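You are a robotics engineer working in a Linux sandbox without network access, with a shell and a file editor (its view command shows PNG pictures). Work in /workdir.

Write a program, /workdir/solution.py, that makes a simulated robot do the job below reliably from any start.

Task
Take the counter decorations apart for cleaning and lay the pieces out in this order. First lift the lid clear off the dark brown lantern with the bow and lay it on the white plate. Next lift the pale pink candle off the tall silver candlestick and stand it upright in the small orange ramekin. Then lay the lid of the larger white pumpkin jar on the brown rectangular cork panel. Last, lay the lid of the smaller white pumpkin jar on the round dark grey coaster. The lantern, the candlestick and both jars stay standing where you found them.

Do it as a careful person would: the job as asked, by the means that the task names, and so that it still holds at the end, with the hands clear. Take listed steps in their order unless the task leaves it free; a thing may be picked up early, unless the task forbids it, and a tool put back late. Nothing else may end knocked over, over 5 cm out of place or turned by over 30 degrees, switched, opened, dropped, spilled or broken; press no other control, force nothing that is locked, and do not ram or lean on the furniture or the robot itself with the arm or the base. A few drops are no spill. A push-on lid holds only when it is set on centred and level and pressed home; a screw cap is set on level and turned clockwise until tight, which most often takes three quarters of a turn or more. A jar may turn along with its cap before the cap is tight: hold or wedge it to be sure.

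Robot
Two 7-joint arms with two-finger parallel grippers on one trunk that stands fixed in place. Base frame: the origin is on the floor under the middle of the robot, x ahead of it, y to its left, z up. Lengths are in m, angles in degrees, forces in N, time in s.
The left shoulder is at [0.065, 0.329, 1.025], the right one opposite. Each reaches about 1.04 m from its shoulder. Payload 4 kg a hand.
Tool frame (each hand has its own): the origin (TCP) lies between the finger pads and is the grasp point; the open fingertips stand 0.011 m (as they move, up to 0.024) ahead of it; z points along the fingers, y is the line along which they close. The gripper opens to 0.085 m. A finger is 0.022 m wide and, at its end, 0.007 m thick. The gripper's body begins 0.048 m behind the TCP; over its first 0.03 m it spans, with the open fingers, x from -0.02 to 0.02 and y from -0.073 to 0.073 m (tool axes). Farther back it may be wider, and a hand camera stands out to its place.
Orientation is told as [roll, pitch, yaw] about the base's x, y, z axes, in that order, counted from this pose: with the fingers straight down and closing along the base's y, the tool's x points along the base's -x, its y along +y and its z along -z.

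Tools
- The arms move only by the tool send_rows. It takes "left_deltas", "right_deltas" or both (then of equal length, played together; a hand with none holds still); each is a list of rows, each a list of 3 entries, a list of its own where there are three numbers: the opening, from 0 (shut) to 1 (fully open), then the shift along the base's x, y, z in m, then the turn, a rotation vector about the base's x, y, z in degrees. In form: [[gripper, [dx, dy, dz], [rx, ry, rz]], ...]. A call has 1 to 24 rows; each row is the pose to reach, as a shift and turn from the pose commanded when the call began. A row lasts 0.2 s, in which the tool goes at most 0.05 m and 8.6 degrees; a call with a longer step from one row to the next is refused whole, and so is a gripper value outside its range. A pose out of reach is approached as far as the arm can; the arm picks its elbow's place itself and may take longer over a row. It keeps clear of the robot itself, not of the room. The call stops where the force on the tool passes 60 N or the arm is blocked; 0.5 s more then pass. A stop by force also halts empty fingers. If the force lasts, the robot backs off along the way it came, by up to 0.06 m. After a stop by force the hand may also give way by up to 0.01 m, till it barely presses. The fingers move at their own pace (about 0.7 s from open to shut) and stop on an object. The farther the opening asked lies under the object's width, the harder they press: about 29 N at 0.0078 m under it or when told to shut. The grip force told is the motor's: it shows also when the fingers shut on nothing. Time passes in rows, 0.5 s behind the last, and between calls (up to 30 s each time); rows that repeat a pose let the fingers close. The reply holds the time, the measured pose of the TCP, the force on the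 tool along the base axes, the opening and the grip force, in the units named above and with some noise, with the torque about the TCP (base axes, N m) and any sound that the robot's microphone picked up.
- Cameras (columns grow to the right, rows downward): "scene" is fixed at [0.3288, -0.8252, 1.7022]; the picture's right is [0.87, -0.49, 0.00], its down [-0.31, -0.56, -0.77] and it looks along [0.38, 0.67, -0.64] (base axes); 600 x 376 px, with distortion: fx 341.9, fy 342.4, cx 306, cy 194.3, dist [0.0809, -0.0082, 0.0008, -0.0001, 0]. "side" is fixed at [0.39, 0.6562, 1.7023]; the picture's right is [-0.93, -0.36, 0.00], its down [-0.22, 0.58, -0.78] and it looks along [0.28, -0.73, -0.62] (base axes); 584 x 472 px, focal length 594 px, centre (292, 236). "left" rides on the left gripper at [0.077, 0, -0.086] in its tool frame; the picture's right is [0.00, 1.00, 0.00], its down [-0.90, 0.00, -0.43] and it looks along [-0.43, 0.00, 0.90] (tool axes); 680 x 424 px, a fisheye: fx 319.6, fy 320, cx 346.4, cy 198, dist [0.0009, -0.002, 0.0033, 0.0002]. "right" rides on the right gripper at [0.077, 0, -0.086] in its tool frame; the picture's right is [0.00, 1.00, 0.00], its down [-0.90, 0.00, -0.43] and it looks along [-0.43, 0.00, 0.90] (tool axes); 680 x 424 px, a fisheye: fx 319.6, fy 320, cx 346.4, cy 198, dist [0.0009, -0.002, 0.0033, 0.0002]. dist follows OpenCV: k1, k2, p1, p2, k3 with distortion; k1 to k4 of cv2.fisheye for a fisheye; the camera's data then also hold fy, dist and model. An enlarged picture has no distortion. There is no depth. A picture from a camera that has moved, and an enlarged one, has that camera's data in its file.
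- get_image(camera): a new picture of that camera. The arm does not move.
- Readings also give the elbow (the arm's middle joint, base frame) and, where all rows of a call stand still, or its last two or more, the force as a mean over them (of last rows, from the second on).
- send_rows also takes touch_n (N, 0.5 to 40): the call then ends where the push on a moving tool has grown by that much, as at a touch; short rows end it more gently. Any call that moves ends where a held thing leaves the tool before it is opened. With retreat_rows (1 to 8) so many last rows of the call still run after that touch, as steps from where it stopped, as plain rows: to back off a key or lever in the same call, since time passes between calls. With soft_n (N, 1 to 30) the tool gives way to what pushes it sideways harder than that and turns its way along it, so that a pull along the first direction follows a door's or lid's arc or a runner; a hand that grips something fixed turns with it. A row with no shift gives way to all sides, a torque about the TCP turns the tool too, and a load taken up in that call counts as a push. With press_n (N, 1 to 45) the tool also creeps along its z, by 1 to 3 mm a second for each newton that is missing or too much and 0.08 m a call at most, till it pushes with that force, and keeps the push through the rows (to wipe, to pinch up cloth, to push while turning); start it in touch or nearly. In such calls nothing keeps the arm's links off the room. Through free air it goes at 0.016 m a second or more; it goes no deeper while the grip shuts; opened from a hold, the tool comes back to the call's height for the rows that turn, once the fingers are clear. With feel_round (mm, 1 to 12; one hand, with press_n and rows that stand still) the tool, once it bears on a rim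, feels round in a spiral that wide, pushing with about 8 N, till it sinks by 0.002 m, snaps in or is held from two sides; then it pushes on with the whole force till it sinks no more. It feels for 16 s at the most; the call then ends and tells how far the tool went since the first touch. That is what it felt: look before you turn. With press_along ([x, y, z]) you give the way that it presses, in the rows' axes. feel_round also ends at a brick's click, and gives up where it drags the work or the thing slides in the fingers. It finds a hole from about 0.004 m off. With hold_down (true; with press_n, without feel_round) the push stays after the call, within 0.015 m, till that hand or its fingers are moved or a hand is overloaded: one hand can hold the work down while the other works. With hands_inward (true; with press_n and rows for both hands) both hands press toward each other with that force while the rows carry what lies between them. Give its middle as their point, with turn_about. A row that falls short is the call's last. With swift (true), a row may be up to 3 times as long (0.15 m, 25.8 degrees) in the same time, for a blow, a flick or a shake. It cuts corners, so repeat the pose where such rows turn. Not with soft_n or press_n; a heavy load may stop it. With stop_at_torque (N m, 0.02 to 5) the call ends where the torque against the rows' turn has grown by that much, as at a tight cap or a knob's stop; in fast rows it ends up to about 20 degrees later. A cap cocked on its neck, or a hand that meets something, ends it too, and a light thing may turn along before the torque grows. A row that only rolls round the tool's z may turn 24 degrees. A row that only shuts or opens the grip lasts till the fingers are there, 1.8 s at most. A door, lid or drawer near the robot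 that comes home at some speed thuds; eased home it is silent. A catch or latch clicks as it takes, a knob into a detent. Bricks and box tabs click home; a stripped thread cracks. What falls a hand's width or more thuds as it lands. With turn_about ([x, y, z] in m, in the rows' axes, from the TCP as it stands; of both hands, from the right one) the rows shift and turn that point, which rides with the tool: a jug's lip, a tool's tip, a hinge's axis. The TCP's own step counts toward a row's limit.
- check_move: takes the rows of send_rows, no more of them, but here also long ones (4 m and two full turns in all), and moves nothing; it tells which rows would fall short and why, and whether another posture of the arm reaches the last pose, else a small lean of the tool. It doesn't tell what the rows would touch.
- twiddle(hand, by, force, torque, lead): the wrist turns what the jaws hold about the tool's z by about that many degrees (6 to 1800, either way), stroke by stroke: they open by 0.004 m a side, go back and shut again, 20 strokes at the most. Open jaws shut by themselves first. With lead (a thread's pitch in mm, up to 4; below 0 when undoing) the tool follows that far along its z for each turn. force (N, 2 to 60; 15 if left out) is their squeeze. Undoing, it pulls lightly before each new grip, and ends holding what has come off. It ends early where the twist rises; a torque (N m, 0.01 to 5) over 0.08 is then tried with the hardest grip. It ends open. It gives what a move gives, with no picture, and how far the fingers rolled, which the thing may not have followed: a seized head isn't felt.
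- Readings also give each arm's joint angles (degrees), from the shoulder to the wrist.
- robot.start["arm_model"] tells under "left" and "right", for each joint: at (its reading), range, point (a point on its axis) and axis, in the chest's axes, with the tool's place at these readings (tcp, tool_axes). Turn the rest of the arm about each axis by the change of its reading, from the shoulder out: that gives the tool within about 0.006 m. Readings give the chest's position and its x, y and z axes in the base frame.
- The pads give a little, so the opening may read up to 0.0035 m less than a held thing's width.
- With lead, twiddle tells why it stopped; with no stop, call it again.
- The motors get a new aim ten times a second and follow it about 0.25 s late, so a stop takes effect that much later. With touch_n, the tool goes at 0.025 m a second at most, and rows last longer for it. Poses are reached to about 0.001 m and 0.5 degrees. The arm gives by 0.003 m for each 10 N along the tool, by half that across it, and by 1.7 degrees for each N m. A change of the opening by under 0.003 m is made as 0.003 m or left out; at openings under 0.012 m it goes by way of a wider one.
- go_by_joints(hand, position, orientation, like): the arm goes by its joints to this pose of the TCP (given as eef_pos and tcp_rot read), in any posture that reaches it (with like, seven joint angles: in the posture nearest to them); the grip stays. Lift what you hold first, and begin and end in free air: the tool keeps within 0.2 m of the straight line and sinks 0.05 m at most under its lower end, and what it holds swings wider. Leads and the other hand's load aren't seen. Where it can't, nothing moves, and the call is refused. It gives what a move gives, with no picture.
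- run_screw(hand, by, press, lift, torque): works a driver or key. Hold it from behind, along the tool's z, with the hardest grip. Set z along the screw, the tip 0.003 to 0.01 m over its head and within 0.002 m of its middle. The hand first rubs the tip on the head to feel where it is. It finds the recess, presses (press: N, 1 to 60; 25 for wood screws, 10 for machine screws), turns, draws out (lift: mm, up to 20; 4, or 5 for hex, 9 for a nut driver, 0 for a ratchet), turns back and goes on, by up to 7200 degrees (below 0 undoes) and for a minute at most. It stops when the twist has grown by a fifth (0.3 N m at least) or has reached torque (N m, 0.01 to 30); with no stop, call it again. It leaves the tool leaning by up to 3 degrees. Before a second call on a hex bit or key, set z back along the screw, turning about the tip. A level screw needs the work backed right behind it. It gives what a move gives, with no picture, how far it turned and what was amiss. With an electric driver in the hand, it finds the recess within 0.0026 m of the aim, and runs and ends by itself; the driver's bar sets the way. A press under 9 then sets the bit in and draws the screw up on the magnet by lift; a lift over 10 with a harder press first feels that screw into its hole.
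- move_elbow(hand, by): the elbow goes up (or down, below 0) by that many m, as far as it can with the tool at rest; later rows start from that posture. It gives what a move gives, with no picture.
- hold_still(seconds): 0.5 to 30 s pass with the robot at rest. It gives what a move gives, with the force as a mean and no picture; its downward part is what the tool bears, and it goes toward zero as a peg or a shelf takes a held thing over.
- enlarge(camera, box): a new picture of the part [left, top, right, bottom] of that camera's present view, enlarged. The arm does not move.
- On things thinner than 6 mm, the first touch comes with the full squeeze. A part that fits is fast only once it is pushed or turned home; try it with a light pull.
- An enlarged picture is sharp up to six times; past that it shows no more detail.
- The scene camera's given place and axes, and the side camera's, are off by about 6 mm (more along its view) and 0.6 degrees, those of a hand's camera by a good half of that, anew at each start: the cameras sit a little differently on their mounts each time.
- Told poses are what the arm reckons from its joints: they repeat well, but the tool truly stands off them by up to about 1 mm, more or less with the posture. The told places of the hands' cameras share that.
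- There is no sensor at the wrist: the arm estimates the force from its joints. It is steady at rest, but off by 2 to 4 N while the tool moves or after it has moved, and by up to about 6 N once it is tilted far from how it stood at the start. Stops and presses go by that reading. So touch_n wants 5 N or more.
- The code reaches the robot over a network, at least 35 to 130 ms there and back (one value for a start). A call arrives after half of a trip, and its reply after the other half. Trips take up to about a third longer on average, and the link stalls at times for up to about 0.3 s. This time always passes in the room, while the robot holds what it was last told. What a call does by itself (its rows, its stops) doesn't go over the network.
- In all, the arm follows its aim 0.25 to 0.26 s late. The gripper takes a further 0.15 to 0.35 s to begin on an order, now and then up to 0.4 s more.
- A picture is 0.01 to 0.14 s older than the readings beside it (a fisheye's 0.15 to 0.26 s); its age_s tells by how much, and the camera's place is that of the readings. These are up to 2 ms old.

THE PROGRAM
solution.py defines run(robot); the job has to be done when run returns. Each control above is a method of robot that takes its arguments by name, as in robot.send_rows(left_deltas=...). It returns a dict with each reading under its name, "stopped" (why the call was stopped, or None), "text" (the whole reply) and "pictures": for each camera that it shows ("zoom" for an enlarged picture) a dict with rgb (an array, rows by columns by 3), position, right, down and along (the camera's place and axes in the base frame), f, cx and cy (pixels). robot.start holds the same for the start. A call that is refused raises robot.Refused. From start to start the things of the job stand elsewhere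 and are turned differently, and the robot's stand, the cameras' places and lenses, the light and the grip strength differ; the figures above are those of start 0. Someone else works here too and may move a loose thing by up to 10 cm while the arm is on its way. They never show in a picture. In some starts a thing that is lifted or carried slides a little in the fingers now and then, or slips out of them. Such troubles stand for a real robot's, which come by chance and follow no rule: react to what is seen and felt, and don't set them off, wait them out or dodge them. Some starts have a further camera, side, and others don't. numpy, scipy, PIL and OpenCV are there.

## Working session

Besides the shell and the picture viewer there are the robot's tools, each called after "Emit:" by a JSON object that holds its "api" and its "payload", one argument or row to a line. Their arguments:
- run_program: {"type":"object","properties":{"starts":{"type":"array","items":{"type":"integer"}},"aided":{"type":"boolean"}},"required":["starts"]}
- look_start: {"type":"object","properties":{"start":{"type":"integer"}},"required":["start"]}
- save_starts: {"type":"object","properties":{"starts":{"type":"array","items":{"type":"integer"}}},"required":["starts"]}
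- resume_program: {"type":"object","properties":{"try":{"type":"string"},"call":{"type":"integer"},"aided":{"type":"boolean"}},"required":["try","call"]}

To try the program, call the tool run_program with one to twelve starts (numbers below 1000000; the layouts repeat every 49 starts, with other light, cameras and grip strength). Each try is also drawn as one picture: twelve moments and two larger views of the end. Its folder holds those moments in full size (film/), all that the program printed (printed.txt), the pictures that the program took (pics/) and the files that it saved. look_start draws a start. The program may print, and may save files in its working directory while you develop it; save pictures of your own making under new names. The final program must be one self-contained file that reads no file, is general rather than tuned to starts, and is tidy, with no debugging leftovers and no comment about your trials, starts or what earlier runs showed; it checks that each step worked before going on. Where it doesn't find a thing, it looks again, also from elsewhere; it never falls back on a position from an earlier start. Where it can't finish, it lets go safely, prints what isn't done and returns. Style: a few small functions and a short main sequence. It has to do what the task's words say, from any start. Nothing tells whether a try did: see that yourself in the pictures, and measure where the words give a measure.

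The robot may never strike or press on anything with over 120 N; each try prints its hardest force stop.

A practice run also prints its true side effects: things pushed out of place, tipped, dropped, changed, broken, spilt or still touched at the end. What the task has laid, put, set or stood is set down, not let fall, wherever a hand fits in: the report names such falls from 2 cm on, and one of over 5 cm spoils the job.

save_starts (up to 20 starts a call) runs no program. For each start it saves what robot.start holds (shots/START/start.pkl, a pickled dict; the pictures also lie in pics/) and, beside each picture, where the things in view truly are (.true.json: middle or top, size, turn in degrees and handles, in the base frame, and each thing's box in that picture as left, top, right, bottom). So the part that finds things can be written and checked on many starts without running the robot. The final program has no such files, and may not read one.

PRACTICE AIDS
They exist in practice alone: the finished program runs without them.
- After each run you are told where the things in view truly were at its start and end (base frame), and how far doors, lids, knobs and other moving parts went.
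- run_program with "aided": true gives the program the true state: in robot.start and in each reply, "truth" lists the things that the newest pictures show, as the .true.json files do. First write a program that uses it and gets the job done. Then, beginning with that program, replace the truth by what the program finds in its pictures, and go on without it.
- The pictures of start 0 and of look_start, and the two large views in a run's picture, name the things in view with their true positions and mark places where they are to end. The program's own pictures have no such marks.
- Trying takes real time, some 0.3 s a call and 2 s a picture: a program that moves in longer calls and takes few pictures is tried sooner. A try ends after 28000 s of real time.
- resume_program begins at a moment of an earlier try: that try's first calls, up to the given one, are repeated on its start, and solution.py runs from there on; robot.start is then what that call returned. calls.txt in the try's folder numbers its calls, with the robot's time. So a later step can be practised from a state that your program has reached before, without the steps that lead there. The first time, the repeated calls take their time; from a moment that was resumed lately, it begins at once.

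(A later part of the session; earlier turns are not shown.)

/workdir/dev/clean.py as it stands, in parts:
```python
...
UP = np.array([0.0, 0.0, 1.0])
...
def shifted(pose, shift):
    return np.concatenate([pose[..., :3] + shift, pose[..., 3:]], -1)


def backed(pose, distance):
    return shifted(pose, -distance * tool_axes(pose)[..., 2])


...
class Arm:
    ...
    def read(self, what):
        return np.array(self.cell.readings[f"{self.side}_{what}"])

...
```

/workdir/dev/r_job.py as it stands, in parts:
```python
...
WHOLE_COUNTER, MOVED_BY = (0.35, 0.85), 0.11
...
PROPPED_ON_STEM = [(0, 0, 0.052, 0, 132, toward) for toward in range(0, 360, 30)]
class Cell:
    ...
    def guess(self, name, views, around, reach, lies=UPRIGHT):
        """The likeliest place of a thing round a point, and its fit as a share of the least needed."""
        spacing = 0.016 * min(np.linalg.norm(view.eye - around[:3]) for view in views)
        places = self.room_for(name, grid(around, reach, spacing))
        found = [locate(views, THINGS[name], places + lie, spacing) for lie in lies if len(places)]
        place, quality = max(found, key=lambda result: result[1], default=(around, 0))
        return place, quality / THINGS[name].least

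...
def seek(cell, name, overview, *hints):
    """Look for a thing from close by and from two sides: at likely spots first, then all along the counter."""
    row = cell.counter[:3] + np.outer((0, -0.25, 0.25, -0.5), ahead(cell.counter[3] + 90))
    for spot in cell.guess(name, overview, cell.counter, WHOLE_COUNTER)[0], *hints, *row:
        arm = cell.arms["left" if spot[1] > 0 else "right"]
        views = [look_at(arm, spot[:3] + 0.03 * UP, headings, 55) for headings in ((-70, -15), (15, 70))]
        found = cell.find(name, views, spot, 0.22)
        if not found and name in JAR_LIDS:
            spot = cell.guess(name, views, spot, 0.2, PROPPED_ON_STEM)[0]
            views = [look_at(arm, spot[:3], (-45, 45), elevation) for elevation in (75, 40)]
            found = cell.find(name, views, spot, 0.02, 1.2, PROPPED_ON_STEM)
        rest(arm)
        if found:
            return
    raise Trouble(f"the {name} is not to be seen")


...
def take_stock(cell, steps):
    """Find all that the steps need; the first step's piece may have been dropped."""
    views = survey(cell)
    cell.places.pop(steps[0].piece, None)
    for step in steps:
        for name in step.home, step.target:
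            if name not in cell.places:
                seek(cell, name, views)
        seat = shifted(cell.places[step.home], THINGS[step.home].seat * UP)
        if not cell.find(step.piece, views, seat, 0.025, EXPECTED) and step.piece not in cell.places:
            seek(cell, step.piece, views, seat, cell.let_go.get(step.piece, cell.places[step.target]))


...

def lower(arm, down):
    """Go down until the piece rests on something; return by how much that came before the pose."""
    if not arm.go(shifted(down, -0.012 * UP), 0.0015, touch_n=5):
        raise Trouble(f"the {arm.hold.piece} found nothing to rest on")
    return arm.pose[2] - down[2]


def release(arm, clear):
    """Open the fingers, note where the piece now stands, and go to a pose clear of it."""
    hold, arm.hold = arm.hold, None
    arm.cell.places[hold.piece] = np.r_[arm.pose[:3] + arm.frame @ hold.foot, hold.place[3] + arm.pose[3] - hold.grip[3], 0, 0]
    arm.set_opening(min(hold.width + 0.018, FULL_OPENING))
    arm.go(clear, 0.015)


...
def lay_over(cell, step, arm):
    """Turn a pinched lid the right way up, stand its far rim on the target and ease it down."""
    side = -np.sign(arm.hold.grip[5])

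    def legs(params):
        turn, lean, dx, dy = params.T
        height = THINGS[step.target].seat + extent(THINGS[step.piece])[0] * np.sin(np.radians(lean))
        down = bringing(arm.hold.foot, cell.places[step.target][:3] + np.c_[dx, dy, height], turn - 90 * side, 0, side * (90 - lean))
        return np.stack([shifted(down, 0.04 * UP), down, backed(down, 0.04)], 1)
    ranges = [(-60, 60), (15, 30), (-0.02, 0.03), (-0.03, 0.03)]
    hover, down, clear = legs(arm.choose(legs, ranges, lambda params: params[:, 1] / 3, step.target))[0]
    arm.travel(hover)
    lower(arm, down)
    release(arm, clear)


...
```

```bash
cd /workdir/dev; cat mk.sh mkres.py x_last.py lg.sh; cat r_aid.py; ls -d /workdir/*/ ; ls /workdir/runs 2>/dev/null | tail -20
```

```text
#!/bin/bash
cd /workdir/dev
python3 - "$@" <<'P'
import sys
s='\n\n'.join(open(f).read().rstrip('\n')+'\n' for f in ('r_head.py','r_see.py','r_move.py','r_job.py'))
open('clean.py','w').write(s)
open('/workdir/solution.py','w').write(s+''.join(open(f).read() for f in sys.argv[1:]))
P
"""mkres.py RUN SHOT body.py: dev build that resumes with the knowledge saved beside a shot."""
import sys,pickle,base64,subprocess,numpy as np
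run,n,body=sys.argv[1],int(sys.argv[2]),sys.argv[3:]
subprocess.run(['./mk.sh','r_aid.py'],check=True)
S=[pickle.load(open('/workdir/runs/%s/shot_%02d.pkl'%(run,k),'rb')) for k in range(1,n+1)]
st=pickle.load(open('/workdir/shots/0/start.pkl','rb'))
L=lambda a:np.asarray(a).tolist()
known=dict(mounts={s['cam']:L(s['mount']) for s in S},counter=L(S[-1]['counter']),places={k:L(v) for k,v in S[-1]['places'].items()},
  start={'arm_model':{s:{k:L(v) for k,v in m.items()} for s,m in st['arm_model'].items() if isinstance(m,dict)},'chest axes':L(st['chest axes']),'chest position':L(st['chest position'])})
open('/workdir/solution.py','a').write('\nKNOWN = %r\n'%known+'''
def resumed(robot):
    for k, v in KNOWN['start'].items(): robot.start.setdefault(k, v)
    cell = Cell(robot); cell.counter = np.array(KNOWN['counter']); cell.places = {k: np.array(v) for k, v in KNOWN['places'].items()}
    for s, m in KNOWN['mounts'].items(): cell.arms[s].mount = np.array(m)
    cell.call('hold_still', seconds=0.5)
    return cell
'''+''.join(open(f).read() for f in body))

def run(robot):
    cell, steps = resumed(robot), list(STEPS[3:])
    cell.places = {k: np.r_[v, 0, 0][:6] for k, v in cell.places.items()}; cell.counter = np.r_[cell.counter, 0, 0][:6]
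    cell.let_go['small lid'] = np.r_[0.70, -0.39, COUNTER]
    for _ in range(3):
        if steps: attempt(work, cell, steps)
    attempt(withdraw, cell); log('END', steps)
#!/bin/bash
# condensed log: drop survey finds
grep -v -E 'find .*\[[0-9]+, [0-9]+, [0-9]+, [0-9]+, [0-9]+, [0-9]+\]' /workdir/runs/$1/log.txt | sed -E 's/ +/ /g' | cut -c1-${2:-200}


# ---- development aids
import pickle, time
np.set_printoptions(precision=4, suppress=True, linewidth=200)
NAMES = {'lantern lid': 'lantern lid', 'side plate': 'plate', 'mauve cone candle': 'candle', 'orange ramekin': 'ramekin', 'large pumpkin jar lid': 'large lid',
         'small pumpkin jar lid': 'small lid', 'blistered cork panel': 'cork panel', 'slate coaster': 'coaster', 'silver candlestick': 'candlestick',
         'brown candle lantern': 'lantern', 'large pumpkin jar': 'large jar', 'small pumpkin jar': 'small jar'}
LOG = open('log.txt', 'w', buffering=1)
_print = print
def log(*a): _print('%3d %4.0f' % (STATE['n'], time.process_time()), *a, file=LOG)
def print(*a): _print(*a); log('PRINT', *a)
TRUE, STATE = {}, {'n': 0, 'shots': 0}
def note_truth(reply):
    for t in reply.get('truth', []):
        n = NAMES.get(t['name'])
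        if n:
            TRUE[n] = np.r_[t['centre'][:2], t['foot_top_z'][0], t['yaw'] + (90 if 'lantern' in n else 0), t['tilt'], t['centre'][2]]
            if n == 'lantern': TRUE[n][:2] += 0.008 * ahead(TRUE[n][3])[:2]
def wrap(owner, name):
    def deco(f):
        old = getattr(owner, name) if owner else globals()[name]
        new = lambda *a, **k: f(old, *a, **k)
        setattr(owner, name, new) if owner else globals().__setitem__(name, new)
    return deco
@wrap(Cell, 'call')
def _(old, cell, control, **arguments):
    if not TRUE: note_truth(cell.robot.start)
    reply = old(cell, control, **arguments)
    STATE['n'] += 1
    was = dict(TRUE); note_truth(reply)
    for a in cell.arms.values():
        if a.hold and a.hold.piece in TRUE:
            n = a.hold.piece; held = STATE.get('held')
            rel = (np.r_[TRUE[n][:2], TRUE[n][5]] - a.read('eef_pos')) @ a.frame
            if held is None or np.abs(rel - held).max() > 0.0025:
                log('  HOLD', n, rel, 'tilt', TRUE[n][4], 'w', a.read('width'), a.hold.width, 'tcp', a.pose); STATE['held'] = rel
            was.pop(n, None)
    for n in was:
        if np.abs(was[n][:3] - TRUE[n][:3]).max() > 0.0025:
            log('  MOVED', control, n, was[n], '->', TRUE[n], 'L', cell.arms['left'].pose, 'R', cell.arms['right'].pose)
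    extra = [l for l in reply['text'].split('\n') if any(k in l for k in ('sound', 'heard', 'left the', 'thud', 'slip'))]
    if extra: log('  SOUND', extra)
    if reply.get('stopped'): log('  stopped', str(reply['stopped'])[:80])
    return reply
@wrap(Arm, 'look')
def _(old, arm):
    view = old(arm); STATE['shots'] += 1; view.n = STATE['shots']
    if hasattr(view, 'picture'):
        pic = dict(view.picture); pic['png'] = cv2.imencode('.png', pic.pop('rgb'))[1]
        pickle.dump(dict(cam=arm.side, n=STATE['n'], pic=pic, true=dict(TRUE), mount=arm.mount.copy(), places=dict(arm.cell.places), counter=arm.cell.counter,
                         read={k: v for k, v in arm.cell.readings.items() if k.startswith(('left_', 'right_'))}), open('shot_%02d.pkl' % view.n, 'wb'))
    return view
@wrap(None, 'locate')
def _(old, *a):
    STATE['loc'] = old(*a); return STATE['loc']
def err(name, p): return ((p[:3] - TRUE[name][:3]) * 1e3).round(1) if name in TRUE else p.round(3)
@wrap(Cell, 'find')
def _(old, cell, name, views, around, reach, *more):
    STATE['loc'] = (np.zeros(5), 0); ok = old(cell, name, views, around, reach, *more); p, q = STATE['loc']
    if len(more) > 1: log('  lie', p)
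    log('find', name, [v.n for v in views], 'reach', reach, 'ok' if ok else 'NO', 'q %.2f' % q, 'err', err(name, p)); return ok
@wrap(Cell, 'guess')
def _(old, cell, name, views, around, reach, *more):
    p, share = old(cell, name, views, around, reach, *more); STATE['loc'] = (np.r_[p, 0, 0, 0][:6], share * THINGS[name].least)
    if len(views) == 1: log('watch', name, [v.n for v in views], 'share %.2f' % share, 'err', err(name, p))
    return p, share
@wrap(Cell, 'confirm')
def _(old, cell, name, view):
    ok = old(cell, name, view); p = cell.places[name]
    log('confirm', name, view.n, 'ok' if ok else 'NO', 'q %.2f' % view.fit(THINGS[name], p[None])[0], 'err', err(name, p)); return ok
@wrap(Arm, 'choose')
def _(old, arm, legs, ranges, price, skip=None):
    best = old(arm, legs, ranges, price, skip)
    log('choose', arm.side, skip, best[0].round(3), 'gap %.3f' % arm.risk(polyline(legs(best)), skip)[1][0]); return best
@wrap(Arm, 'follow')
def _(old, arm, path, stride, **options):
    if stride == 0.03: log('travel', arm.side, path[-1].round(3), 'minx %.2f maxz %.2f' % (path[:, 0].min(), path[:, 2].max()) if arm.hold else '', 'gap %.3f' % arm.risk(path[None])[1][0])
    if stride == 0.03 and arm.hold:
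        feet = path[:, :3] + tool_axes(path) @ arm.hold.foot
        log('   carry', ' '.join('%.0f/%.0f' % (apart(f, feet[-1]) * 100, (f[2] - COUNTER) * 100) for f in feet[::2]))
    r = old(arm, path, stride, **options)
    if options: log('touch', r, 'dz %.1f' % ((arm.pose[2] - path[-1][2] - 0.012) * 1e3), 'w', arm.read('width'))
    return r
/workdir/dev/
/workdir/pics/
/workdir/runs/
/workdir/shots/
/workdir/start0/
029_start22
029_start23
029_start24
029_start25
029_start26
029_start27
029_start28
030_start22
031_start22
032_start25
033_start20
034_start29
034_start30
035_start27
036_start27
037_start27
038_start30
039_start27
040_start30
041_start53
```

```bash
cd /workdir/dev; ./lg.sh 041_start53 230; ls /workdir/runs/041_start53 /workdir/runs/041_start53/film; cat /workdir/runs/041_start53/calls.txt | sed -n '150,260p' | cut -c1-150 | grep -n -i -E 'touch|stopped' 
```

```text
 1 1 travel right [ 0.3 -0.33 1.3 0. 60. 0. ] gap 0.173
 3 1 travel left [ 0.3 0.33 1.3 0. 60. 0. ] gap 0.173
 27 16 choose right None [-26.474 55.324 0.28 ] gap 0.098
 27 16 travel right [ 0.48 -0.197 1.076 -26.474 48.676 0. ] gap 0.098
 30 17 choose right None [56.56 55.234 0.28 ] gap 0.096
 30 18 travel right [ 0.53 -0.383 1.075 56.56 48.766 0. ] gap 0.096
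 33 19 find small lid [7, 8] reach 0.22 NO q 0.24 err [-43.4 230.2 65. ]
 33 35 choose right None [31.258 75. 0.28 ] gap 0.119
 33 35 travel right [ 0.554 -0.386 1.126 31.258 29. 0. ] gap 0.096
 36 35 choose right None [-45. 40.882 0.28 ] gap 0.076
 36 36 travel right [ 0.517 -0.215 1.044 -45. 63.118 0. ] gap 0.076
 39 39 lie [ 0.6576 -0.3206 0.9961 -18.9253 145.1607 127.3542]
 39 39 find small lid [9, 10] reach 0.02 NO q 0.22 err [ 1.6 173.4 131.1]
 39 39 travel right [ 0.3 -0.33 1.3 0. 60. 0. ] gap 0.075
 41 39 choose right None [-15. 49.967 0.28 ] gap 0.074
 41 39 travel right [ 0.699 -0.355 1.212 -15. 54.033 0. ] gap 0.074
 44 40 choose right None [15. 49.965 0.28 ] gap 0.074
 44 40 travel right [ 0.699 -0.436 1.212 15. 54.035 0. ] gap 0.074
 47 42 find small lid [11, 12] reach 0.22 NO q 0.15 err [148.9 247.6 235. ]
 47 58 choose right None [41.804 54.562 0.343] gap 0.026
 47 59 travel right [ 0.861 -0.379 1.129 41.804 49.438 0. ] gap 0.026
 50 59 choose right None [43.186 52.588 0.357] gap 0.034
 50 59 travel right [ 0.854 -0.392 1.134 43.186 51.412 0. ] gap 0.027
 53 62 lie [ 1.0059 -0.2723 0.9693 -2.6068 121.9532 179.8671]
 53 62 find small lid [13, 14] reach 0.02 ok q 0.43 err [349.9 221.7 104.3]
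 53 64 travel right [ 0.3 -0.33 1.3 0. 60. 0. ] gap 0.034
 56 66 PRINT Trouble: there is no room for the right hand.
 56 66 travel right [ 0.3 -0.33 1.3 0. 60. 0. ] gap 0.173
 58 66 travel left [ 0.3 0.33 1.3 0. 60. 0. ] gap 0.171
 82 83 choose right None [-27.111 55.479 0.28 ] gap 0.099
 82 83 travel right [ 0.481 -0.198 1.076 -27.111 48.521 0. ] gap 0.099
 85 84 choose right None [57.426 55.351 0.28 ] gap 0.094
 85 85 travel right [ 0.532 -0.386 1.076 57.426 48.649 0. ] gap 0.094
 88 87 find small lid [21, 22] reach 0.22 NO q 0.24 err [-48.8 231.9 65. ]
 88 103 choose right None [34.586 75. 0.28 ] gap 0.116
 88 103 travel right [ 0.559 -0.389 1.124 34.586 29. 0. ] gap 0.093
 91 103 choose right None [37.196 40.397 0.28 ] gap 0.059
 91 103 travel right [ 0.504 -0.437 1.04 37.196 63.603 0. ] gap 0.059
 94 107 lie [ 0.6135 -0.3453 0.9612 -24.4429 123.3592 271.8002]
 94 107 find small lid [23, 24] reach 0.02 NO q 0.20 err [-42.5 148.7 96.2]
 94 108 travel right [ 0.3 -0.33 1.3 0. 60. 0. ] gap 0.032
 96 108 choose right None [-15. 49.963 0.28 ] gap 0.074
 96 109 travel right [ 0.699 -0.355 1.212 -15. 54.037 0. ] gap 0.074
 99 109 choose right None [15. 49.925 0.28 ] gap 0.075
 99 109 travel right [ 0.699 -0.436 1.211 15. 54.075 0. ] gap 0.075
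102 111 find small lid [25, 26] reach 0.22 NO q 0.14 err [150.4 246.8 235. ]
102 129 choose right None [ 1.42 52.355 0.28 ] gap 0.043
102 129 travel right [ 0.724 -0.322 1.224 1.42 51.645 0. ] gap 0.043
105 129 choose right None [-0.723 39.396 0.28 ] gap 0.105
105 129 travel right [ 0.703 -0.316 1.188 -0.723 64.604 0. ] gap 0.043
108 133 lie [ 0.8747 -0.3036 1.1218 2.074 130.4231 176.8003]
108 133 find small lid [27, 28] reach 0.02 NO q 0.25 err [218.7 190.4 256.8]
108 134 travel right [ 0.3 -0.33 1.3 0. 60. 0. ] gap 0.100
110 134 choose right None [-32.829 55.056 0.28 ] gap 0.125
110 134 travel right [ 0.577 -0.311 1.06 -32.829 48.944 0. ] gap 0.125
113 135 choose right None [15. 55.685 0.28 ] gap 0.063
113 136 travel right [ 0.56 -0.427 1.062 15. 48.315 0. ] gap 0.063
116 138 find small lid [29, 30] reach 0.22 NO q 0.22 err [-38.5 223.2 65. ]
116 156 choose right None [-45. 73.212 0.28 ] gap 0.095
116 156 travel right [ 0.607 -0.426 1.121 -45. 30.788 0. ] gap 0.064
119 157 choose right None [-45. 40.846 0.28 ] gap 0.102
119 157 travel right [ 0.56 -0.379 1.042 -45. 63.154 0. ] gap 0.094
122 160 lie [ 0.68 -0.4989 0.9668 3.3512 129.5231 167.441 ]
122 160 find small lid [31, 32] reach 0.02 ok q 0.48 err [ 24. -4.9 101.8]
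122 161 travel right [ 0.3 -0.33 1.3 0. 60. 0. ] gap 0.102
125 162 choose right small lid [ 0.812 -14.847 129.416 167.316] gap 0.051
125 162 travel right [ 0.616 -0.458 1.035 77.316 -14.847 -39.416] gap 0.023
129 162 HOLD small lid [-0.0001 -0.0217 0.0648] tilt 130.0 w 0.0189 0.0192 tcp [ 0.6374 -0.4739 1.0333 77.0215 -14.5333 -39.284 ]
129 163 choose right coaster [31.513 16.841 -0.019 -0.03 ] gap 0.015
129 165 travel right [ 0.528 -0.459 1.007 -58.487 0. 73.159] minx 0.53 maxz 1.09 gap 0.011
129 165 carry 12/8 9/9 6/10 4/10 3/11 4/11 6/11 8/11 9/11 9/11 10/11 10/10 9/10 8/9 6/9 4/8 2/7
130 165 HOLD small lid [-0.0003 -0.0185 0.0661] tilt 84.0 w 0.0185 0.0192 tcp [ 0.5742 -0.3516 1.0937 2.6659 -3.0471 10.086 ]
131 165 HOLD small lid [-0.0003 -0.0144 0.0681] tilt 25.0 w 0.0175 0.0192 tcp [ 0.5291 -0.4586 1.0063 -59.0501 -0.6801 72.8989]
133 165 stopped stopped in row 4 (right hand): the force on the tool changed by as much as was a
133 165 touch True dz 12.0 w 0.0175
134 165 MOVED send_rows small lid [ 0.587 -0.422 0.918 44. 25. 0.974] -> [ 0.583 -0.425 0.919 43. 19. 0.969] L [ 0.3 0.3289 1.3002 -0.2402 60.0003 0.15 ] R [ 0.5289 -0.4594 0.979 -58.4 0. 73. ]
135 165 MOVED send_rows small lid [ 0.583 -0.425 0.919 43. 19. 0.969] -> [ 0.552 -0.442 0.919 45. 17. 0.969] L [ 0.3 0.3289 1.3002 -0.2402 60.0003 0.15 ] R [ 0.496 -0.4793 0.9783 -58.4 0. 73. ]
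135 165 travel left [ 0.3 0.33 1.3 0. 60. 0. ] gap 0.172
137 166 travel right [ 0.3 -0.33 1.3 0. 60. 0. ] gap 0.011
138 166 MOVED send_rows small lid [ 0.553 -0.442 0.919 45. 17. 0.969] -> [ 0.536 -0.444 0.914 38. 5. 0.951] L [ 0.3003 0.3293 1.3003 -0.2402 60.0003 0.15 ] R [ 0.2995 -0.33 1.3009 0.0595 59.9003 0.1505]
161 181 choose right None [-26.495 55.547 0.28 ] gap 0.099
161 181 travel right [ 0.48 -0.197 1.076 -26.495 48.453 0. ] gap 0.099
164 181 choose right None [58.509 55.293 0.28 ] gap 0.094
164 182 travel right [ 0.534 -0.386 1.076 58.509 48.707 0. ] gap 0.094
167 184 find small lid [39, 40] reach 0.22 NO q 0.26 err [4.6 3.9 1. ]
167 198 choose right None [34.725 75. 0.28 ] gap 0.112
167 198 travel right [ 0.557 -0.396 1.127 34.725 29. 0. ] gap 0.094
170 198 choose right None [36.697 40.63 0.28 ] gap 0.056
170 198 travel right [ 0.501 -0.442 1.044 36.697 63.37 0. ] gap 0.056
173 202 lie [ 0.6213 -0.3516 0.9698 0.0778 124.0885 270.437 ]
173 202 find small lid [41, 42] reach 0.02 NO q 0.20 err [85.3 92.4 55.8]
173 203 travel right [ 0.3 -0.33 1.3 0. 60. 0. ] gap 0.057
175 203 choose right None [-15. 50.013 0.28 ] gap 0.074
175 203 travel right [ 0.7 -0.356 1.212 -15. 53.987 0. ] gap 0.074
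178 203 choose right None [15. 49.897 0.28 ] gap 0.074
178 203 travel right [ 0.7 -0.436 1.211 15. 54.103 0. ] gap 0.074
181 205 find small lid [43, 44] reach 0.22 NO q 0.15 err [274.1 200.2 186. ]
181 221 choose right None [-12.481 56.928 0.347] gap 0.029
181 221 travel right [ 0.815 -0.286 1.15 -12.481 47.072 0. ] gap 0.029
184 221 choose right None [-11.504 53.402 0.359] gap 0.028
184 221 travel right [ 0.797 -0.285 1.148 -11.504 50.598 0. ] gap 0.028
187 224 lie [ 1.0034 -0.3526 0.964 -5.8914 127.3389 180.7477]
187 224 find small lid [45, 46] reach 0.02 ok q 0.45 err [467.4 91.4 50. ]
187 224 travel right [ 0.3 -0.33 1.3 0. 60. 0. ] gap 0.028
190 226 PRINT Trouble: there is no room for the right hand.
190 226 travel left [ 0.3 0.33 1.3 0. 60. 0. ] gap 0.173
192 226 travel right [ 0.3 -0.33 1.3 0. 60. 0. ] gap 0.172
194 226 END [Step(piece='small lid', home='small jar', target='coaster', side='right', tilts=(78, 84), corner=(0.011, 0.036), width=0.022, give=0.004, lean=12, play=0.002)]
/workdir/runs/041_start53:
calls.txt
film
film.png
log.txt
pics
printed.txt
shot_01.pkl
shot_02.pkl
shot_03.pkl
shot_04.pkl
shot_05.pkl
shot_06.pkl
shot_07.pkl
shot_08.pkl
shot_09.pkl
shot_10.pkl
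shot_11.pkl
shot_12.pkl
shot_13.pkl
shot_14.pkl
shot_15.pkl
shot_16.pkl
shot_17.pkl
shot_18.pkl
shot_19.pkl
shot_20.pkl
shot_21.pkl
shot_22.pkl
shot_23.pkl
shot_24.pkl
shot_25.pkl
shot_26.pkl
shot_27.pkl
shot_28.pkl
shot_29.pkl
shot_30.pkl
shot_31.pkl
shot_32.pkl
shot_33.pkl
shot_34.pkl
shot_35.pkl
shot_36.pkl
shot_37.pkl
shot_38.pkl
shot_39.pkl
shot_40.pkl
shot_41.pkl
shot_42.pkl
shot_43.pkl
shot_44.pkl
shot_45.pkl
shot_46.pkl
solution.py

/workdir/runs/041_start53/film:
00_0s.png
01_25s.png
02_72s.png
03_110s.png
04_146s.png
05_185s.png
06_234s.png
07_295s.png
08_382s.png
09_538s.png
10_698s.png
11_853s.png
```

```bash
cd /workdir/dev; for r in 037_start27 040_start30; do echo == $r; ./lg.sh $r 230 | grep -E -A14 'choose right small lid \[ ?-?[01]\.' | head -24; done; cat fake3.py | head -60
```

```text
== 037_start27
 42 39 choose right small lid [ 0.09 -66.783 -5.27 2.64 ] gap 0.025
 42 41 travel right [ 0.533 -0.422 0.99 -158.919 -66.783 -36.297] gap 0.025
 47 41 HOLD small lid [-0.0006 -0.019 0.0631] tilt 127.0 w 0.0195 0.0195 tcp [ 0.5634 -0.4001 1.008 -159.0977 -66.5921 -36.4206]
 47 42 choose right coaster [-38.411 19.398 0.028 -0.001] gap 0.010
 47 44 travel right [ 0.608 -0.384 1.012 -128.411 0. 70.602] minx 0.56 maxz 1.08 gap 0.027
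 47 44 carry 7/8 8/10 8/11 8/12 8/12 7/12 7/12 6/11 5/10 4/10 4/9 3/8 2/8 1/7
 48 44 HOLD small lid [-0.0005 -0.0164 0.0649] tilt 76.0 w 0.0189 0.0195 tcp [ 0.6216 -0.3751 1.0751 -138.7459 -35.3451 19.7004]
 51 44 stopped stopped in row 7 (right hand): the force on the tool changed by as much as was a
 51 44 touch True dz 6.0 w 0.0183
 52 44 MOVED send_rows small lid [ 0.662 -0.426 0.905 78. 29. 0.97 ] -> [ 0.658 -0.423 0.907 79. 23. 0.966] L [ 0.3004 0.3293 1.3005 -0.1402 60.0003 0.15 ] R [ 0.6085 -0.3845 0.9779 -127.3579 1.2101 70.696 ]
 53 44 MOVED send_rows small lid [ 0.658 -0.423 0.907 79. 23. 0.966] -> [ 0.64 -0.41 0.922 84. 0. 0.953] L [ 0.3004 0.3292 1.3004 -0.1405 59.9003 0.1505] R [ 0.5783 -0.3606 0.985 -128.9679 -0.6021 70.599 ]
 53 44 travel left [ 0.3 0.33 1.3 0. 60. 0. ] gap 0.172
 55 46 travel right [ 0.3 -0.33 1.3 0. 60. 0. ] gap 0.012
 80 63 choose right None [-41.261 55.46 0.28 ] gap 0.084
 80 63 travel right [ 0.53 -0.314 1.068 -41.261 48.54 0. ] gap 0.084
== 040_start30
 56 67 choose right small lid [ 0.197 62.296 119.018 376.539] gap 0.013
 56 69 travel right [ 0.685 -0.364 0.999 -73.461 62.296 -29.018] gap 0.019
 59 69 MOVED send_rows small lid [ 0.702 -0.456 0.869 -28. 139. 0.943] -> [ 0.691 -0.464 0.877 -40. 128. 0.953] L [ 0.3001 0.3295 1.2996 -0.1 59.9 0. ] R [ 0.6864 -0.3996 0.983 -73.1857 62.3489 -29.1184]
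 60 69 HOLD small lid [-0.0015 -0.0054 0.0711] tilt 127.0 w 0.0168 0.0172 tcp [ 0.6872 -0.4 1.0129 -73.7799 62.1036 -28.8854]
 60 70 choose right coaster [ 5.4 24.001 0.002 0.03 ] gap 0.014
 60 71 travel right [ 0.627 -0.392 1.018 -84.6 0. 65.999] minx 0.62 maxz 1.10 gap 0.003
 60 71 carry 7/8 3/10 1/12 1/13 2/13 2/14 2/14 2/13 2/13 2/12 2/10 1/9 0/7
 63 71 HOLD small lid [-0.001 -0.011 0.0714] tilt 38.0 w 0.016 0.0172 tcp [ 0.6275 -0.3915 0.9924 -83.9101 0.7523 66.4982]
 64 71 HOLD small lid [-0.0019 -0.0146 0.0704] tilt 34.0 w 0.016 0.0172 tcp [ 0.6262 -0.3926 0.9883 -85.0492 -0.4917 65.9992]
 64 71 stopped stopped in row 4 (right hand): the force on the tool changed by as much as was a
 64 71 touch True dz 9.9 w 0.016
 65 71 MOVED send_rows small lid [ 0.696 -0.384 0.91 -78. 34. 0.973] -> [ 0.692 -0.384 0.911 -77. 29. 0.969] L [ 0.3002 0.3295 1.2996 -0.1 59.9 0. ] R [ 0.627 -0.3919 0.9883 -85.2583 -0.7234 65.4983]
 66 71 MOVED send_rows small lid [ 0.692 -0.384 0.911 -77. 29. 0.969] -> [ 0.667 -0.381 0.922 -70. 0. 0.953] L [ 0.3001 0.3295 1.2996 -0.1 59.9 0. ] R [ 0.5901 -0.3951 0.995 -84.8246 -0.2459 65.9998]
 66 71 travel left [ 0.3 0.33 1.3 0. 60. 0. ] gap 0.173
 68 73 travel right [ 0.3 -0.33 1.3 0. 60. 0. ] gap 0.007
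from fake2 import *
def trial(n,seed,piece,at=None,debug=False):
    g,r=make(n); rng=np.random.default_rng(seed); cell=g['Cell'](r); steps=list(g['STEPS'])
    g['withdraw'](cell); g['take_stock'](cell,steps); P=cell.places; TH=g['THINGS']
    k=2 if piece=='large lid' else 3
    for st in steps[:k]: P[st.piece]=P[st.target]+(0,0,TH[st.target].seat,0,0,0)
    st=steps[k]; P.pop(piece)
    while at is None:
        p=np.r_[P[st.target][:2]+rng.normal(0,0.05,2)+(.015,0),.915,0,0,0]; p=cell.room_for(piece,p[None])
        if not len(p): continue
        p=p[0]+(0,0,.052,0,0,rng.uniform(0,360)); p[4]=rng.uniform(125,139)
        rim=p[:3]+TH[piece].profile[1][0]*g['ahead'](np.arange(0,360,30))@g['place_axes'](p)+0.01*g['place_axes'](p)[2]
        if g['room_distance'](rim[rim[:,2]>.945],cell.counter,P).min()>0.002: at=p
    P[piece]=p=np.array(at)
    t=[t for t in r.T.values() if g['NAMES'].get(t['name'])==piece][0]; t['centre']=p[:3].copy()
    A=g['Arm']; ch=A.choose
    def choose(arm,legs,ranges,price,skip=None):
        try: return ch(arm,legs,ranges,price,skip)
        except g['Trouble']:
            best=g['minimise'](lambda p:arm.risk(g['polyline'](legs(p)),skip)[0]+price(p),*zip(*ranges))[None]
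            path=g['polyline'](legs(best)); print('   best',best,'from',arm.pose,arm.read('joint angles').round(),'to',path[0,0],arm.risk(path,skip))
            j=np.radians(arm.read('joint angles'))[None]
            for q in list(g['arc'](arm.pose,path[:,:1],np.zeros((2,6)),6).transpose(1,0,2)[1:])+list(path.transpose(1,0,2)[::2]):
                j,pts,m=arm.track(j,q,2); c,rad=arm.balls(q,pts); gp=(cell.distance(c,arm,skip)-rad)[0]; print('     ',np.degrees(j[0]).round(),m,gp.argmin(),c[0,gp.argmin()],gp.min().round(3))
            raise
    if debug: A.choose=choose
    try: g['pinch_rim'](cell,st,cell.arms['right']); g['lay_over'](cell,st,cell.arms['right']); g['withdraw'](cell); res='ok'
    except g['Trouble'] as e: res=str(e)
    L=[' '.join(l.split()[2:]) for l in open('flog_%d.txt'%n)]
    print(n,piece,p.round(2)[[0,1,4,5]],res,'|',' | '.join(l.replace('choose right','').replace(piece,'').replace(st.target,'') for l in L if 'choose' in l),flush=True)
if __name__=='__main__':
    np.set_printoptions(suppress=True,precision=3,linewidth=200)
    if sys.argv[1]=='30': trial(30,0,'small lid',[0.682,-0.4565,0.967,0,139,1.],True)
    else:
      for s in eval(sys.argv[1]): trial(s%20,s,'small lid' if s%3 else 'large lid',None,len(sys.argv)>2)
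```

```bash
cd /workdir/dev; mkdir -p v4; cp r_*.py v4/; python3 - <<'P'
s=open('r_job.py').read()
old="""    for spot in cell.guess(name, overview, cell.counter, WHOLE_COUNTER)[0], *hints, *row:
"""
new="""    for spot in *hints, cell.guess(name, overview, cell.counter, WHOLE_COUNTER)[0], *row:
"""
assert old in s; s=s.replace(old,new)
old="""            spot = cell.guess(name, views, spot, 0.2, PROPPED_ON_STEM)[0]
"""
new="""            off_wall = np.r_[cell.counter[0] - 0.1, spot[1:]]
            spot = cell.guess(name, views, off_wall, 0.2, PROPPED_ON_STEM)[0]
"""
assert old in s; s=s.replace(old,new)
old="""            seek(cell, step.piece, views, seat, cell.let_go.get(step.piece, cell.places[step.target]))
"""
new="""            seek(cell, step.piece, views, cell.let_go.pop(step.piece, cell.places[step.target]), seat)
"""
assert old in s; s=s.replace(old,new)
old="""        return np.stack([shifted(down, 0.04 * UP), down, backed(down, 0.04)], 1)
    ranges = [(-60, 60), (15, 30), (-0.02, 0.03), (-0.03, 0.03)]
"""
new="""        return np.stack([shifted(down, 0.04 * UP), down, backed(down, 0.055) - (0, 0, 0, 0, 0, 25 * side)], 1)
    ranges = [(-60, 60), (20, 32), (-0.01, 0.03), (-0.03, 0.03)]
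"""
assert old in s; s=s.replace(old,new)
open('r_job.py','w').write(s)
P
grep -n "def seek" -B2 -A18 r_job.py | head -5; ./mk.sh r_aid.py; (time python3 fake3.py 'range(0,24,2)') > f3a.txt 2>&1 & cd /workdir/dev; sleep 1; (time python3 fake3.py 'range(1,24,2)') > f3b.txt 2>&1; sleep 20; cat f3a.txt f3b.txt | cut -c1-220
```

```text
135-
136-
137:def seek(cell, name, overview, *hints):
138-    """Look for a thing from close by and from two sides: at likely spots first, then all along the counter."""
139-    row = cell.counter[:3] + np.outer((0, -0.25, 0.25, -0.5), ahead(cell.counter[3] + 90))
0 large lid [  0.68  -0.29 125.23  14.75] ok |   [ 0.579 43.425 106.984 29.75 ] gap 0.045 |   [47.233 31.238 0.011 -0.003] gap 0.008
2 small lid [  0.74  -0.37 126.29 293.12] there is no room for the right hand | 
4 small lid [  0.58  -0.41 126.13 351.45] ok |   [ 0.282 23.063 104.652 362.25 ] gap 0.034 |   [19.552 32. -0.01 -0.027] gap 0.007
6 large lid [  0.65  -0.09 130.24 132.86] ok |   [ 0.747 43.975 128.615 134.612] gap 0.028 |   [60. 32. 0.028 -0.016] gap 0.008
8 small lid [  0.54  -0.42 136.04 114.74] ok |   [ 0.545 -1.236 136.073 114.828] gap 0.048 |   [33.077 32. -0.01 0.023] gap 0.006
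10 small lid [  0.63  -0.42 127.09 298.24] there is no room for the right hand | 
12 large lid [  0.59  -0.16 127.51  68.16] ok |   [ 0.444 62.442 128.821 65.14 ] gap 0.018 |   [60. 32. 0.024 -0.001] gap 0.008
14 small lid [  0.69  -0.37 135.03 274.43] ok |   [ 0.542 -60.325 133.812 272.333] gap 0.025 |   [-11.094 32. 0.015 0.03 ] gap 0.007
16 small lid [  0.56  -0.45 129.87  33.87] ok |   [ 0.6 30.614 126.749 35.884] gap 0.037 |   [24.758 32. -0.01 0.03 ] gap 0.007
18 large lid [  0.57  -0.27 126.16 101.1 ] ok |   [ 0.044 19.686 126.077 101.174] gap 0.064 |   [60. 32. 0.004 -0.013] gap 0.008
0 small lid [  0.58  -0.42 132.32  43.82] ok |   [ 0.654 20.478 125.13 46.062] gap 0.021 |   [35.429 32. -0.01 0.03 ] gap 0.007
2 small lid [  0.66  -0.4  134.14  31.88] ok |   [ 0.262 44.074 128.221 37.257] gap 0.034 |   [10.591 32. -0.006 0.024] gap 0.007

real	0m49.701s
user	0m49.057s
sys	0m0.164s
1 small lid [  0.69  -0.39 138.28  51.9 ] ok |   [ 0.007 28.33 129.497 53.9 ] gap 0.021 |   [-9.014 32. 0.002 -0.01 ] gap 0.007
3 large lid [  0.61  -0.22 127.24 172.46] ok |   [ 0.447 -15.569 127.378 172.576] gap 0.063 |   [51.386 32. 0.023 -0.015] gap 0.008
5 small lid [  0.7   -0.38 136.82 323.16] ok |   [ -0.163 27.671 113.605 312.994] gap 0.023 |   [-23.199 32. -0.01 0.001] gap 0.008
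7 small lid [  0.65  -0.37 128.15 279.25] ok |   [ 0.188 -67.07 127.905 275.406] gap 0.019 |   [-6.576 32. 0.03 0.029] gap 0.006
9 large lid [  0.64  -0.15 135.89 217.13] ok |   [ 0.504 15.42 135.797 217.306] gap 0.053 |   [49.871 32. 0.012 -0.021] gap 0.008
11 small lid [  0.67  -0.35 125.4  216.54] ok |   [ 0.448 -14.264 125.401 216.673] gap 0.051 |   [ 1.822 32. 0.005 0.03 ] gap 0.007
13 small lid [  0.82  -0.51 128.66 291.97] there is no room for the right hand | 
15 large lid [  0.56  -0.26 127.05 205.78] ok |   [ 0.169 24.58 127.18 205.889] gap 0.070 |   [52.973 32. 0.017 -0.017] gap 0.008
17 small lid [  0.64  -0.34 130.15 200.79] ok |   [ 0.486 4.154 129.951 200.738] gap 0.047 |   [-50.074 32. -0.01 -0.02 ] gap 0.006
19 small lid [  0.54  -0.39 125.84  98.59] ok |   [ 0.301 17.337 125.809 98.576] gap 0.043 |   [34.5 32. -0.003 0.018] gap 0.006
1 large lid [  0.65  -0.18 126.25 255.53] ok |   [ 0.907 -14.895 126.111 255.702] gap 0.050 |   [52.306 32. 0.014 -0.016] gap 0.009
3 small lid [  0.61  -0.34 126.59  46.31] ok |   [ 0.92 22.389 120.338 48.501] gap 0.017 |   [29.593 32. -0.01 -0.027] gap 0.007

real	1m1.041s
user	1m0.460s
sys	0m0.087s
```

```bash
cd /workdir/dev; python3 - <<'P'
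s=open('r_job.py').read()
old="""down, backed(down, 0.055) - (0, 0, 0, 0, 0, 25 * side)], 1)"""
new="""down, backed(down, 0.055)], 1)"""
assert old in s; s=s.replace(old,new)
old="""    lower(arm, down)
    release(arm, clear)
"""
new="""    lower(arm, down)
    release(arm, clear - (0, 0, 0, 0, 0, 25 * side))
"""
assert old in s; s=s.replace(old,new)
s=s.replace("stand its far rim on the target and ease it down.","stand its far rim on the target and let it slide off the finger.")
open('r_job.py','w').write(s)
P
./mk.sh r_aid.py; (time python3 fake3.py 'range(0,8,2)') 2>&1 | cut -c1-200; python3 mkres.py 025_start53 27 x_last.py; tail -12 /workdir/solution.py | cut -c1-200
```

```text
0 large lid [  0.68  -0.29 125.23  14.75] ok |   [ 0.579 43.425 106.984 29.75 ] gap 0.045 |   [50.707 20. -0.008 0.004] gap 0.022
2 small lid [  0.74  -0.37 126.29 293.12] there is no room for the right hand | 
4 small lid [  0.58  -0.41 126.13 351.45] ok |   [ 0.282 23.063 104.652 362.25 ] gap 0.034 |   [26.593 20. -0.01 -0.03 ] gap 0.014
6 large lid [  0.65  -0.09 130.24 132.86] ok |   [ 0.747 43.975 128.615 134.612] gap 0.028 |   [60. 20. 0.011 -0.013] gap 0.022

real	0m18.085s
user	0m18.027s
sys	0m0.098s
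    cell = Cell(robot); cell.counter = np.array(KNOWN['counter']); cell.places = {k: np.array(v) for k, v in KNOWN['places'].items()}
    for s, m in KNOWN['mounts'].items(): cell.arms[s].mount = np.array(m)
    cell.call('hold_still', seconds=0.5)
    return cell

def run(robot):
    cell, steps = resumed(robot), list(STEPS[3:])
    cell.places = {k: np.r_[v, 0, 0][:6] for k, v in cell.places.items()}; cell.counter = np.r_[cell.counter, 0, 0][:6]
    cell.let_go['small lid'] = np.r_[0.70, -0.39, COUNTER]
    for _ in range(3):
        if steps: attempt(work, cell, steps)
    attempt(withdraw, cell); log('END', steps)
```

Emit:
{"api": "resume_program", "payload": {
  "try": "025_start53",
  "call": 150,
  "aided": true
}}

```text
start 53: the program ran to its end; ended at 608 s after 114 calls; force stops 0; side effects: none; picture: runs/042_start53/film.png
truly, at the start (base frame, m): lantern lid middle [0.62, 0.15, 1.154], turned -90.0 degrees; side plate middle [0.554, -0.067, 0.925], turned 4.0 degrees; mauve cone candle middle [0.62, 0.32, 1.265], turned -90.0 degrees; orange ramekin middle [0.789, 0.068, 0.938], turned -156.0 degrees; large pumpkin jar lid middle [0.88, -0.18, 1.131], turned -90.0 degrees; blistered cork panel middle [0.62, -0.26, 0.922], turned 0.0 degrees; small pumpkin jar lid middle [0.85, -0.395, 1.111], turned -90.0 degrees; slate coaster middle [0.595, -0.401, 0.918], turned -45.0 degrees; silver candlestick middle [0.62, 0.32, 1.065], turned -90.0 degrees; brown candle lantern middle [0.612, 0.15, 1.057], turned -90.0 degrees; home catalogue middle [0.618, 0.593, 0.991], turned -96.0 degrees; home catalogue middle [0.619, 0.574, 0.952], turned -86.0 degrees; home catalogue middle [0.63, 0.583, 0.979], turned -90.0 degrees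; home catalogue middle [0.632, 0.576, 0.967], turned -89.0 degrees; home catalogue middle [0.624, 0.581, 0.937], turned -86.0 degrees; home catalogue middle [0.62, 0.586, 0.923], turned -95.0 degrees
truly, at the end (base frame, m): lantern lid middle [0.553, -0.066, 0.952], turned -89.0 degrees; side plate middle [0.554, -0.067, 0.925], turned 4.0 degrees; mauve cone candle middle [0.791, 0.067, 0.969], turned -69.0 degrees; orange ramekin middle [0.789, 0.068, 0.938], turned -156.0 degrees; large pumpkin jar lid middle [0.62, -0.26, 0.961], turned -98.0 degrees; blistered cork panel middle [0.62, -0.26, 0.922], turned 0.0 degrees; small pumpkin jar lid middle [0.59, -0.4, 0.953], turned 51.0 degrees; slate coaster middle [0.595, -0.401, 0.918], turned -45.0 degrees; silver candlestick middle [0.62, 0.32, 1.065], turned -90.0 degrees
truly, parts that move: sewing basket lid turns from 0 (shut) to 100 (open) degrees: -0 at the start, -0 to -0 on the way, -0 at the end; baking cabinet top drawer slides from 0 (shut) to 420 (open) mm: 0 at the start, 0 to 0 on the way, 0 at the end
```

```bash
cd /workdir/dev; ./lg.sh 042_start53 200 | grep -v -E 'choose right None|travel' ; cat /workdir/runs/042_start53/printed.txt; ./mk.sh r_aid.py; for n in 3 17; do python3 fake2.py $n | tail -3 | cut -c1-200; done
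```

```text
 33 20 find small lid [7, 8] reach 0.22 NO q 0.23 err [-46.5 236.1 65. ]
 39 42 lie [ 0.68 -0.4994 0.967 2.911 130.1732 167.4744]
 39 42 find small lid [9, 10] reach 0.02 ok q 0.47 err [ 24. -5.4 102. ]
 42 44 choose right small lid [ 0.706 -14.301 130.082 167.263] gap 0.051
 46 44 HOLD small lid [-0.0008 -0.0218 0.0635] tilt 131.0 w 0.0192 0.0192 tcp [ 0.6372 -0.475 1.0339 76.6482 -13.9675 -40.3496]
 46 45 choose right coaster [27.68 20. -0.01 -0.029] gap 0.014
 46 47 carry 12/8 9/9 7/9 4/10 1/10 2/10 4/11 6/11 8/11 9/11 10/11 10/10 10/10 9/9 7/9 5/8 2/7
 47 47 HOLD small lid [-0.0001 -0.0191 0.0658] tilt 82.0 w 0.0189 0.0192 tcp [ 0.562 -0.3621 1.0847 -0.2532 -6.1094 10.8396]
 48 47 HOLD small lid [-0.0011 -0.0142 0.0677] tilt 28.0 w 0.0178 0.0192 tcp [ 0.5379 -0.4549 1.0137 -61.9238 0.2938 70.0998]
 50 47 stopped stopped in row 5 (right hand): the force on the tool changed by as much as was a
 50 47 touch True dz 11.1 w 0.0178
 51 47 MOVED send_rows small lid [ 0.598 -0.423 0.917 41. 27. 0.976] -> [ 0.594 -0.425 0.918 40. 21. 0.971] L [ 0.3005 0.3288 1.2999 0.3802 60.1031 0.4486] R [ 0.5383 -0.455 0.9843 -62.3733 -0.291 69.
 52 47 MOVED send_rows small lid [ 0.594 -0.425 0.918 40. 21. 0.971] -> [ 0.562 -0.445 0.913 42. 6. 0.952] L [ 0.3005 0.3288 1.2999 0.3802 60.1031 0.4486] R [ 0.4929 -0.4793 0.9918 -62.2993 0.2833 45.
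 84 66 find small lid [17, 18] reach 0.22 ok q 0.33 err [1.1 3.8 2. ]
 87 67 choose right small lid [29.95 78. ] gap 0.017
 90 69 confirm small lid 19 ok q 0.27 err [1.8 5.9 2. ]
 92 69 MOVED send_rows small lid [ 0.562 -0.445 0.913 42. 6. 0.952] -> [ 0.56 -0.44 0.92 46. 1. 0.953] L [ 0.2999 0.3303 1.2997 -0.1266 60.1002 0.0997] R [ 0.556 -0.4443 0.9684 29.7208 78.3017 -0.2028
 93 69 HOLD small lid [-0.0145 -0.0018 0.0089] tilt 2.0 w 0.022 0.022 tcp [ 0.5561 -0.4435 1.014 30.1436 77.8113 0.5282]
 93 69 choose right coaster [35.052 -0.629 -0. 0. ] gap 0.014
 93 70 carry 5/5 2/6 1/6 1/5
 94 70 choose left None [-56.59 25. 0.298] gap 0.032
 98 72 watch coaster [20] share 1.17 err [-1.5 2. 0. ]
101 72 stopped stopped in row 16 (right hand): the force on the tool changed by as much as was 
101 72 touch True dz -6.1 w 0.0217
103 72 choose left None [-53.625 25. 0.286] gap 0.033
106 73 watch small lid [21] share 1.15 err [-0.2 2.7 0. ]
114 76 END []
== start 3 33s [0.011, 0.013, 0.017, 0.02, 0.02]
== start 17 28s [0.011, 0.012, 0.017, 0.017, 0.02]
```

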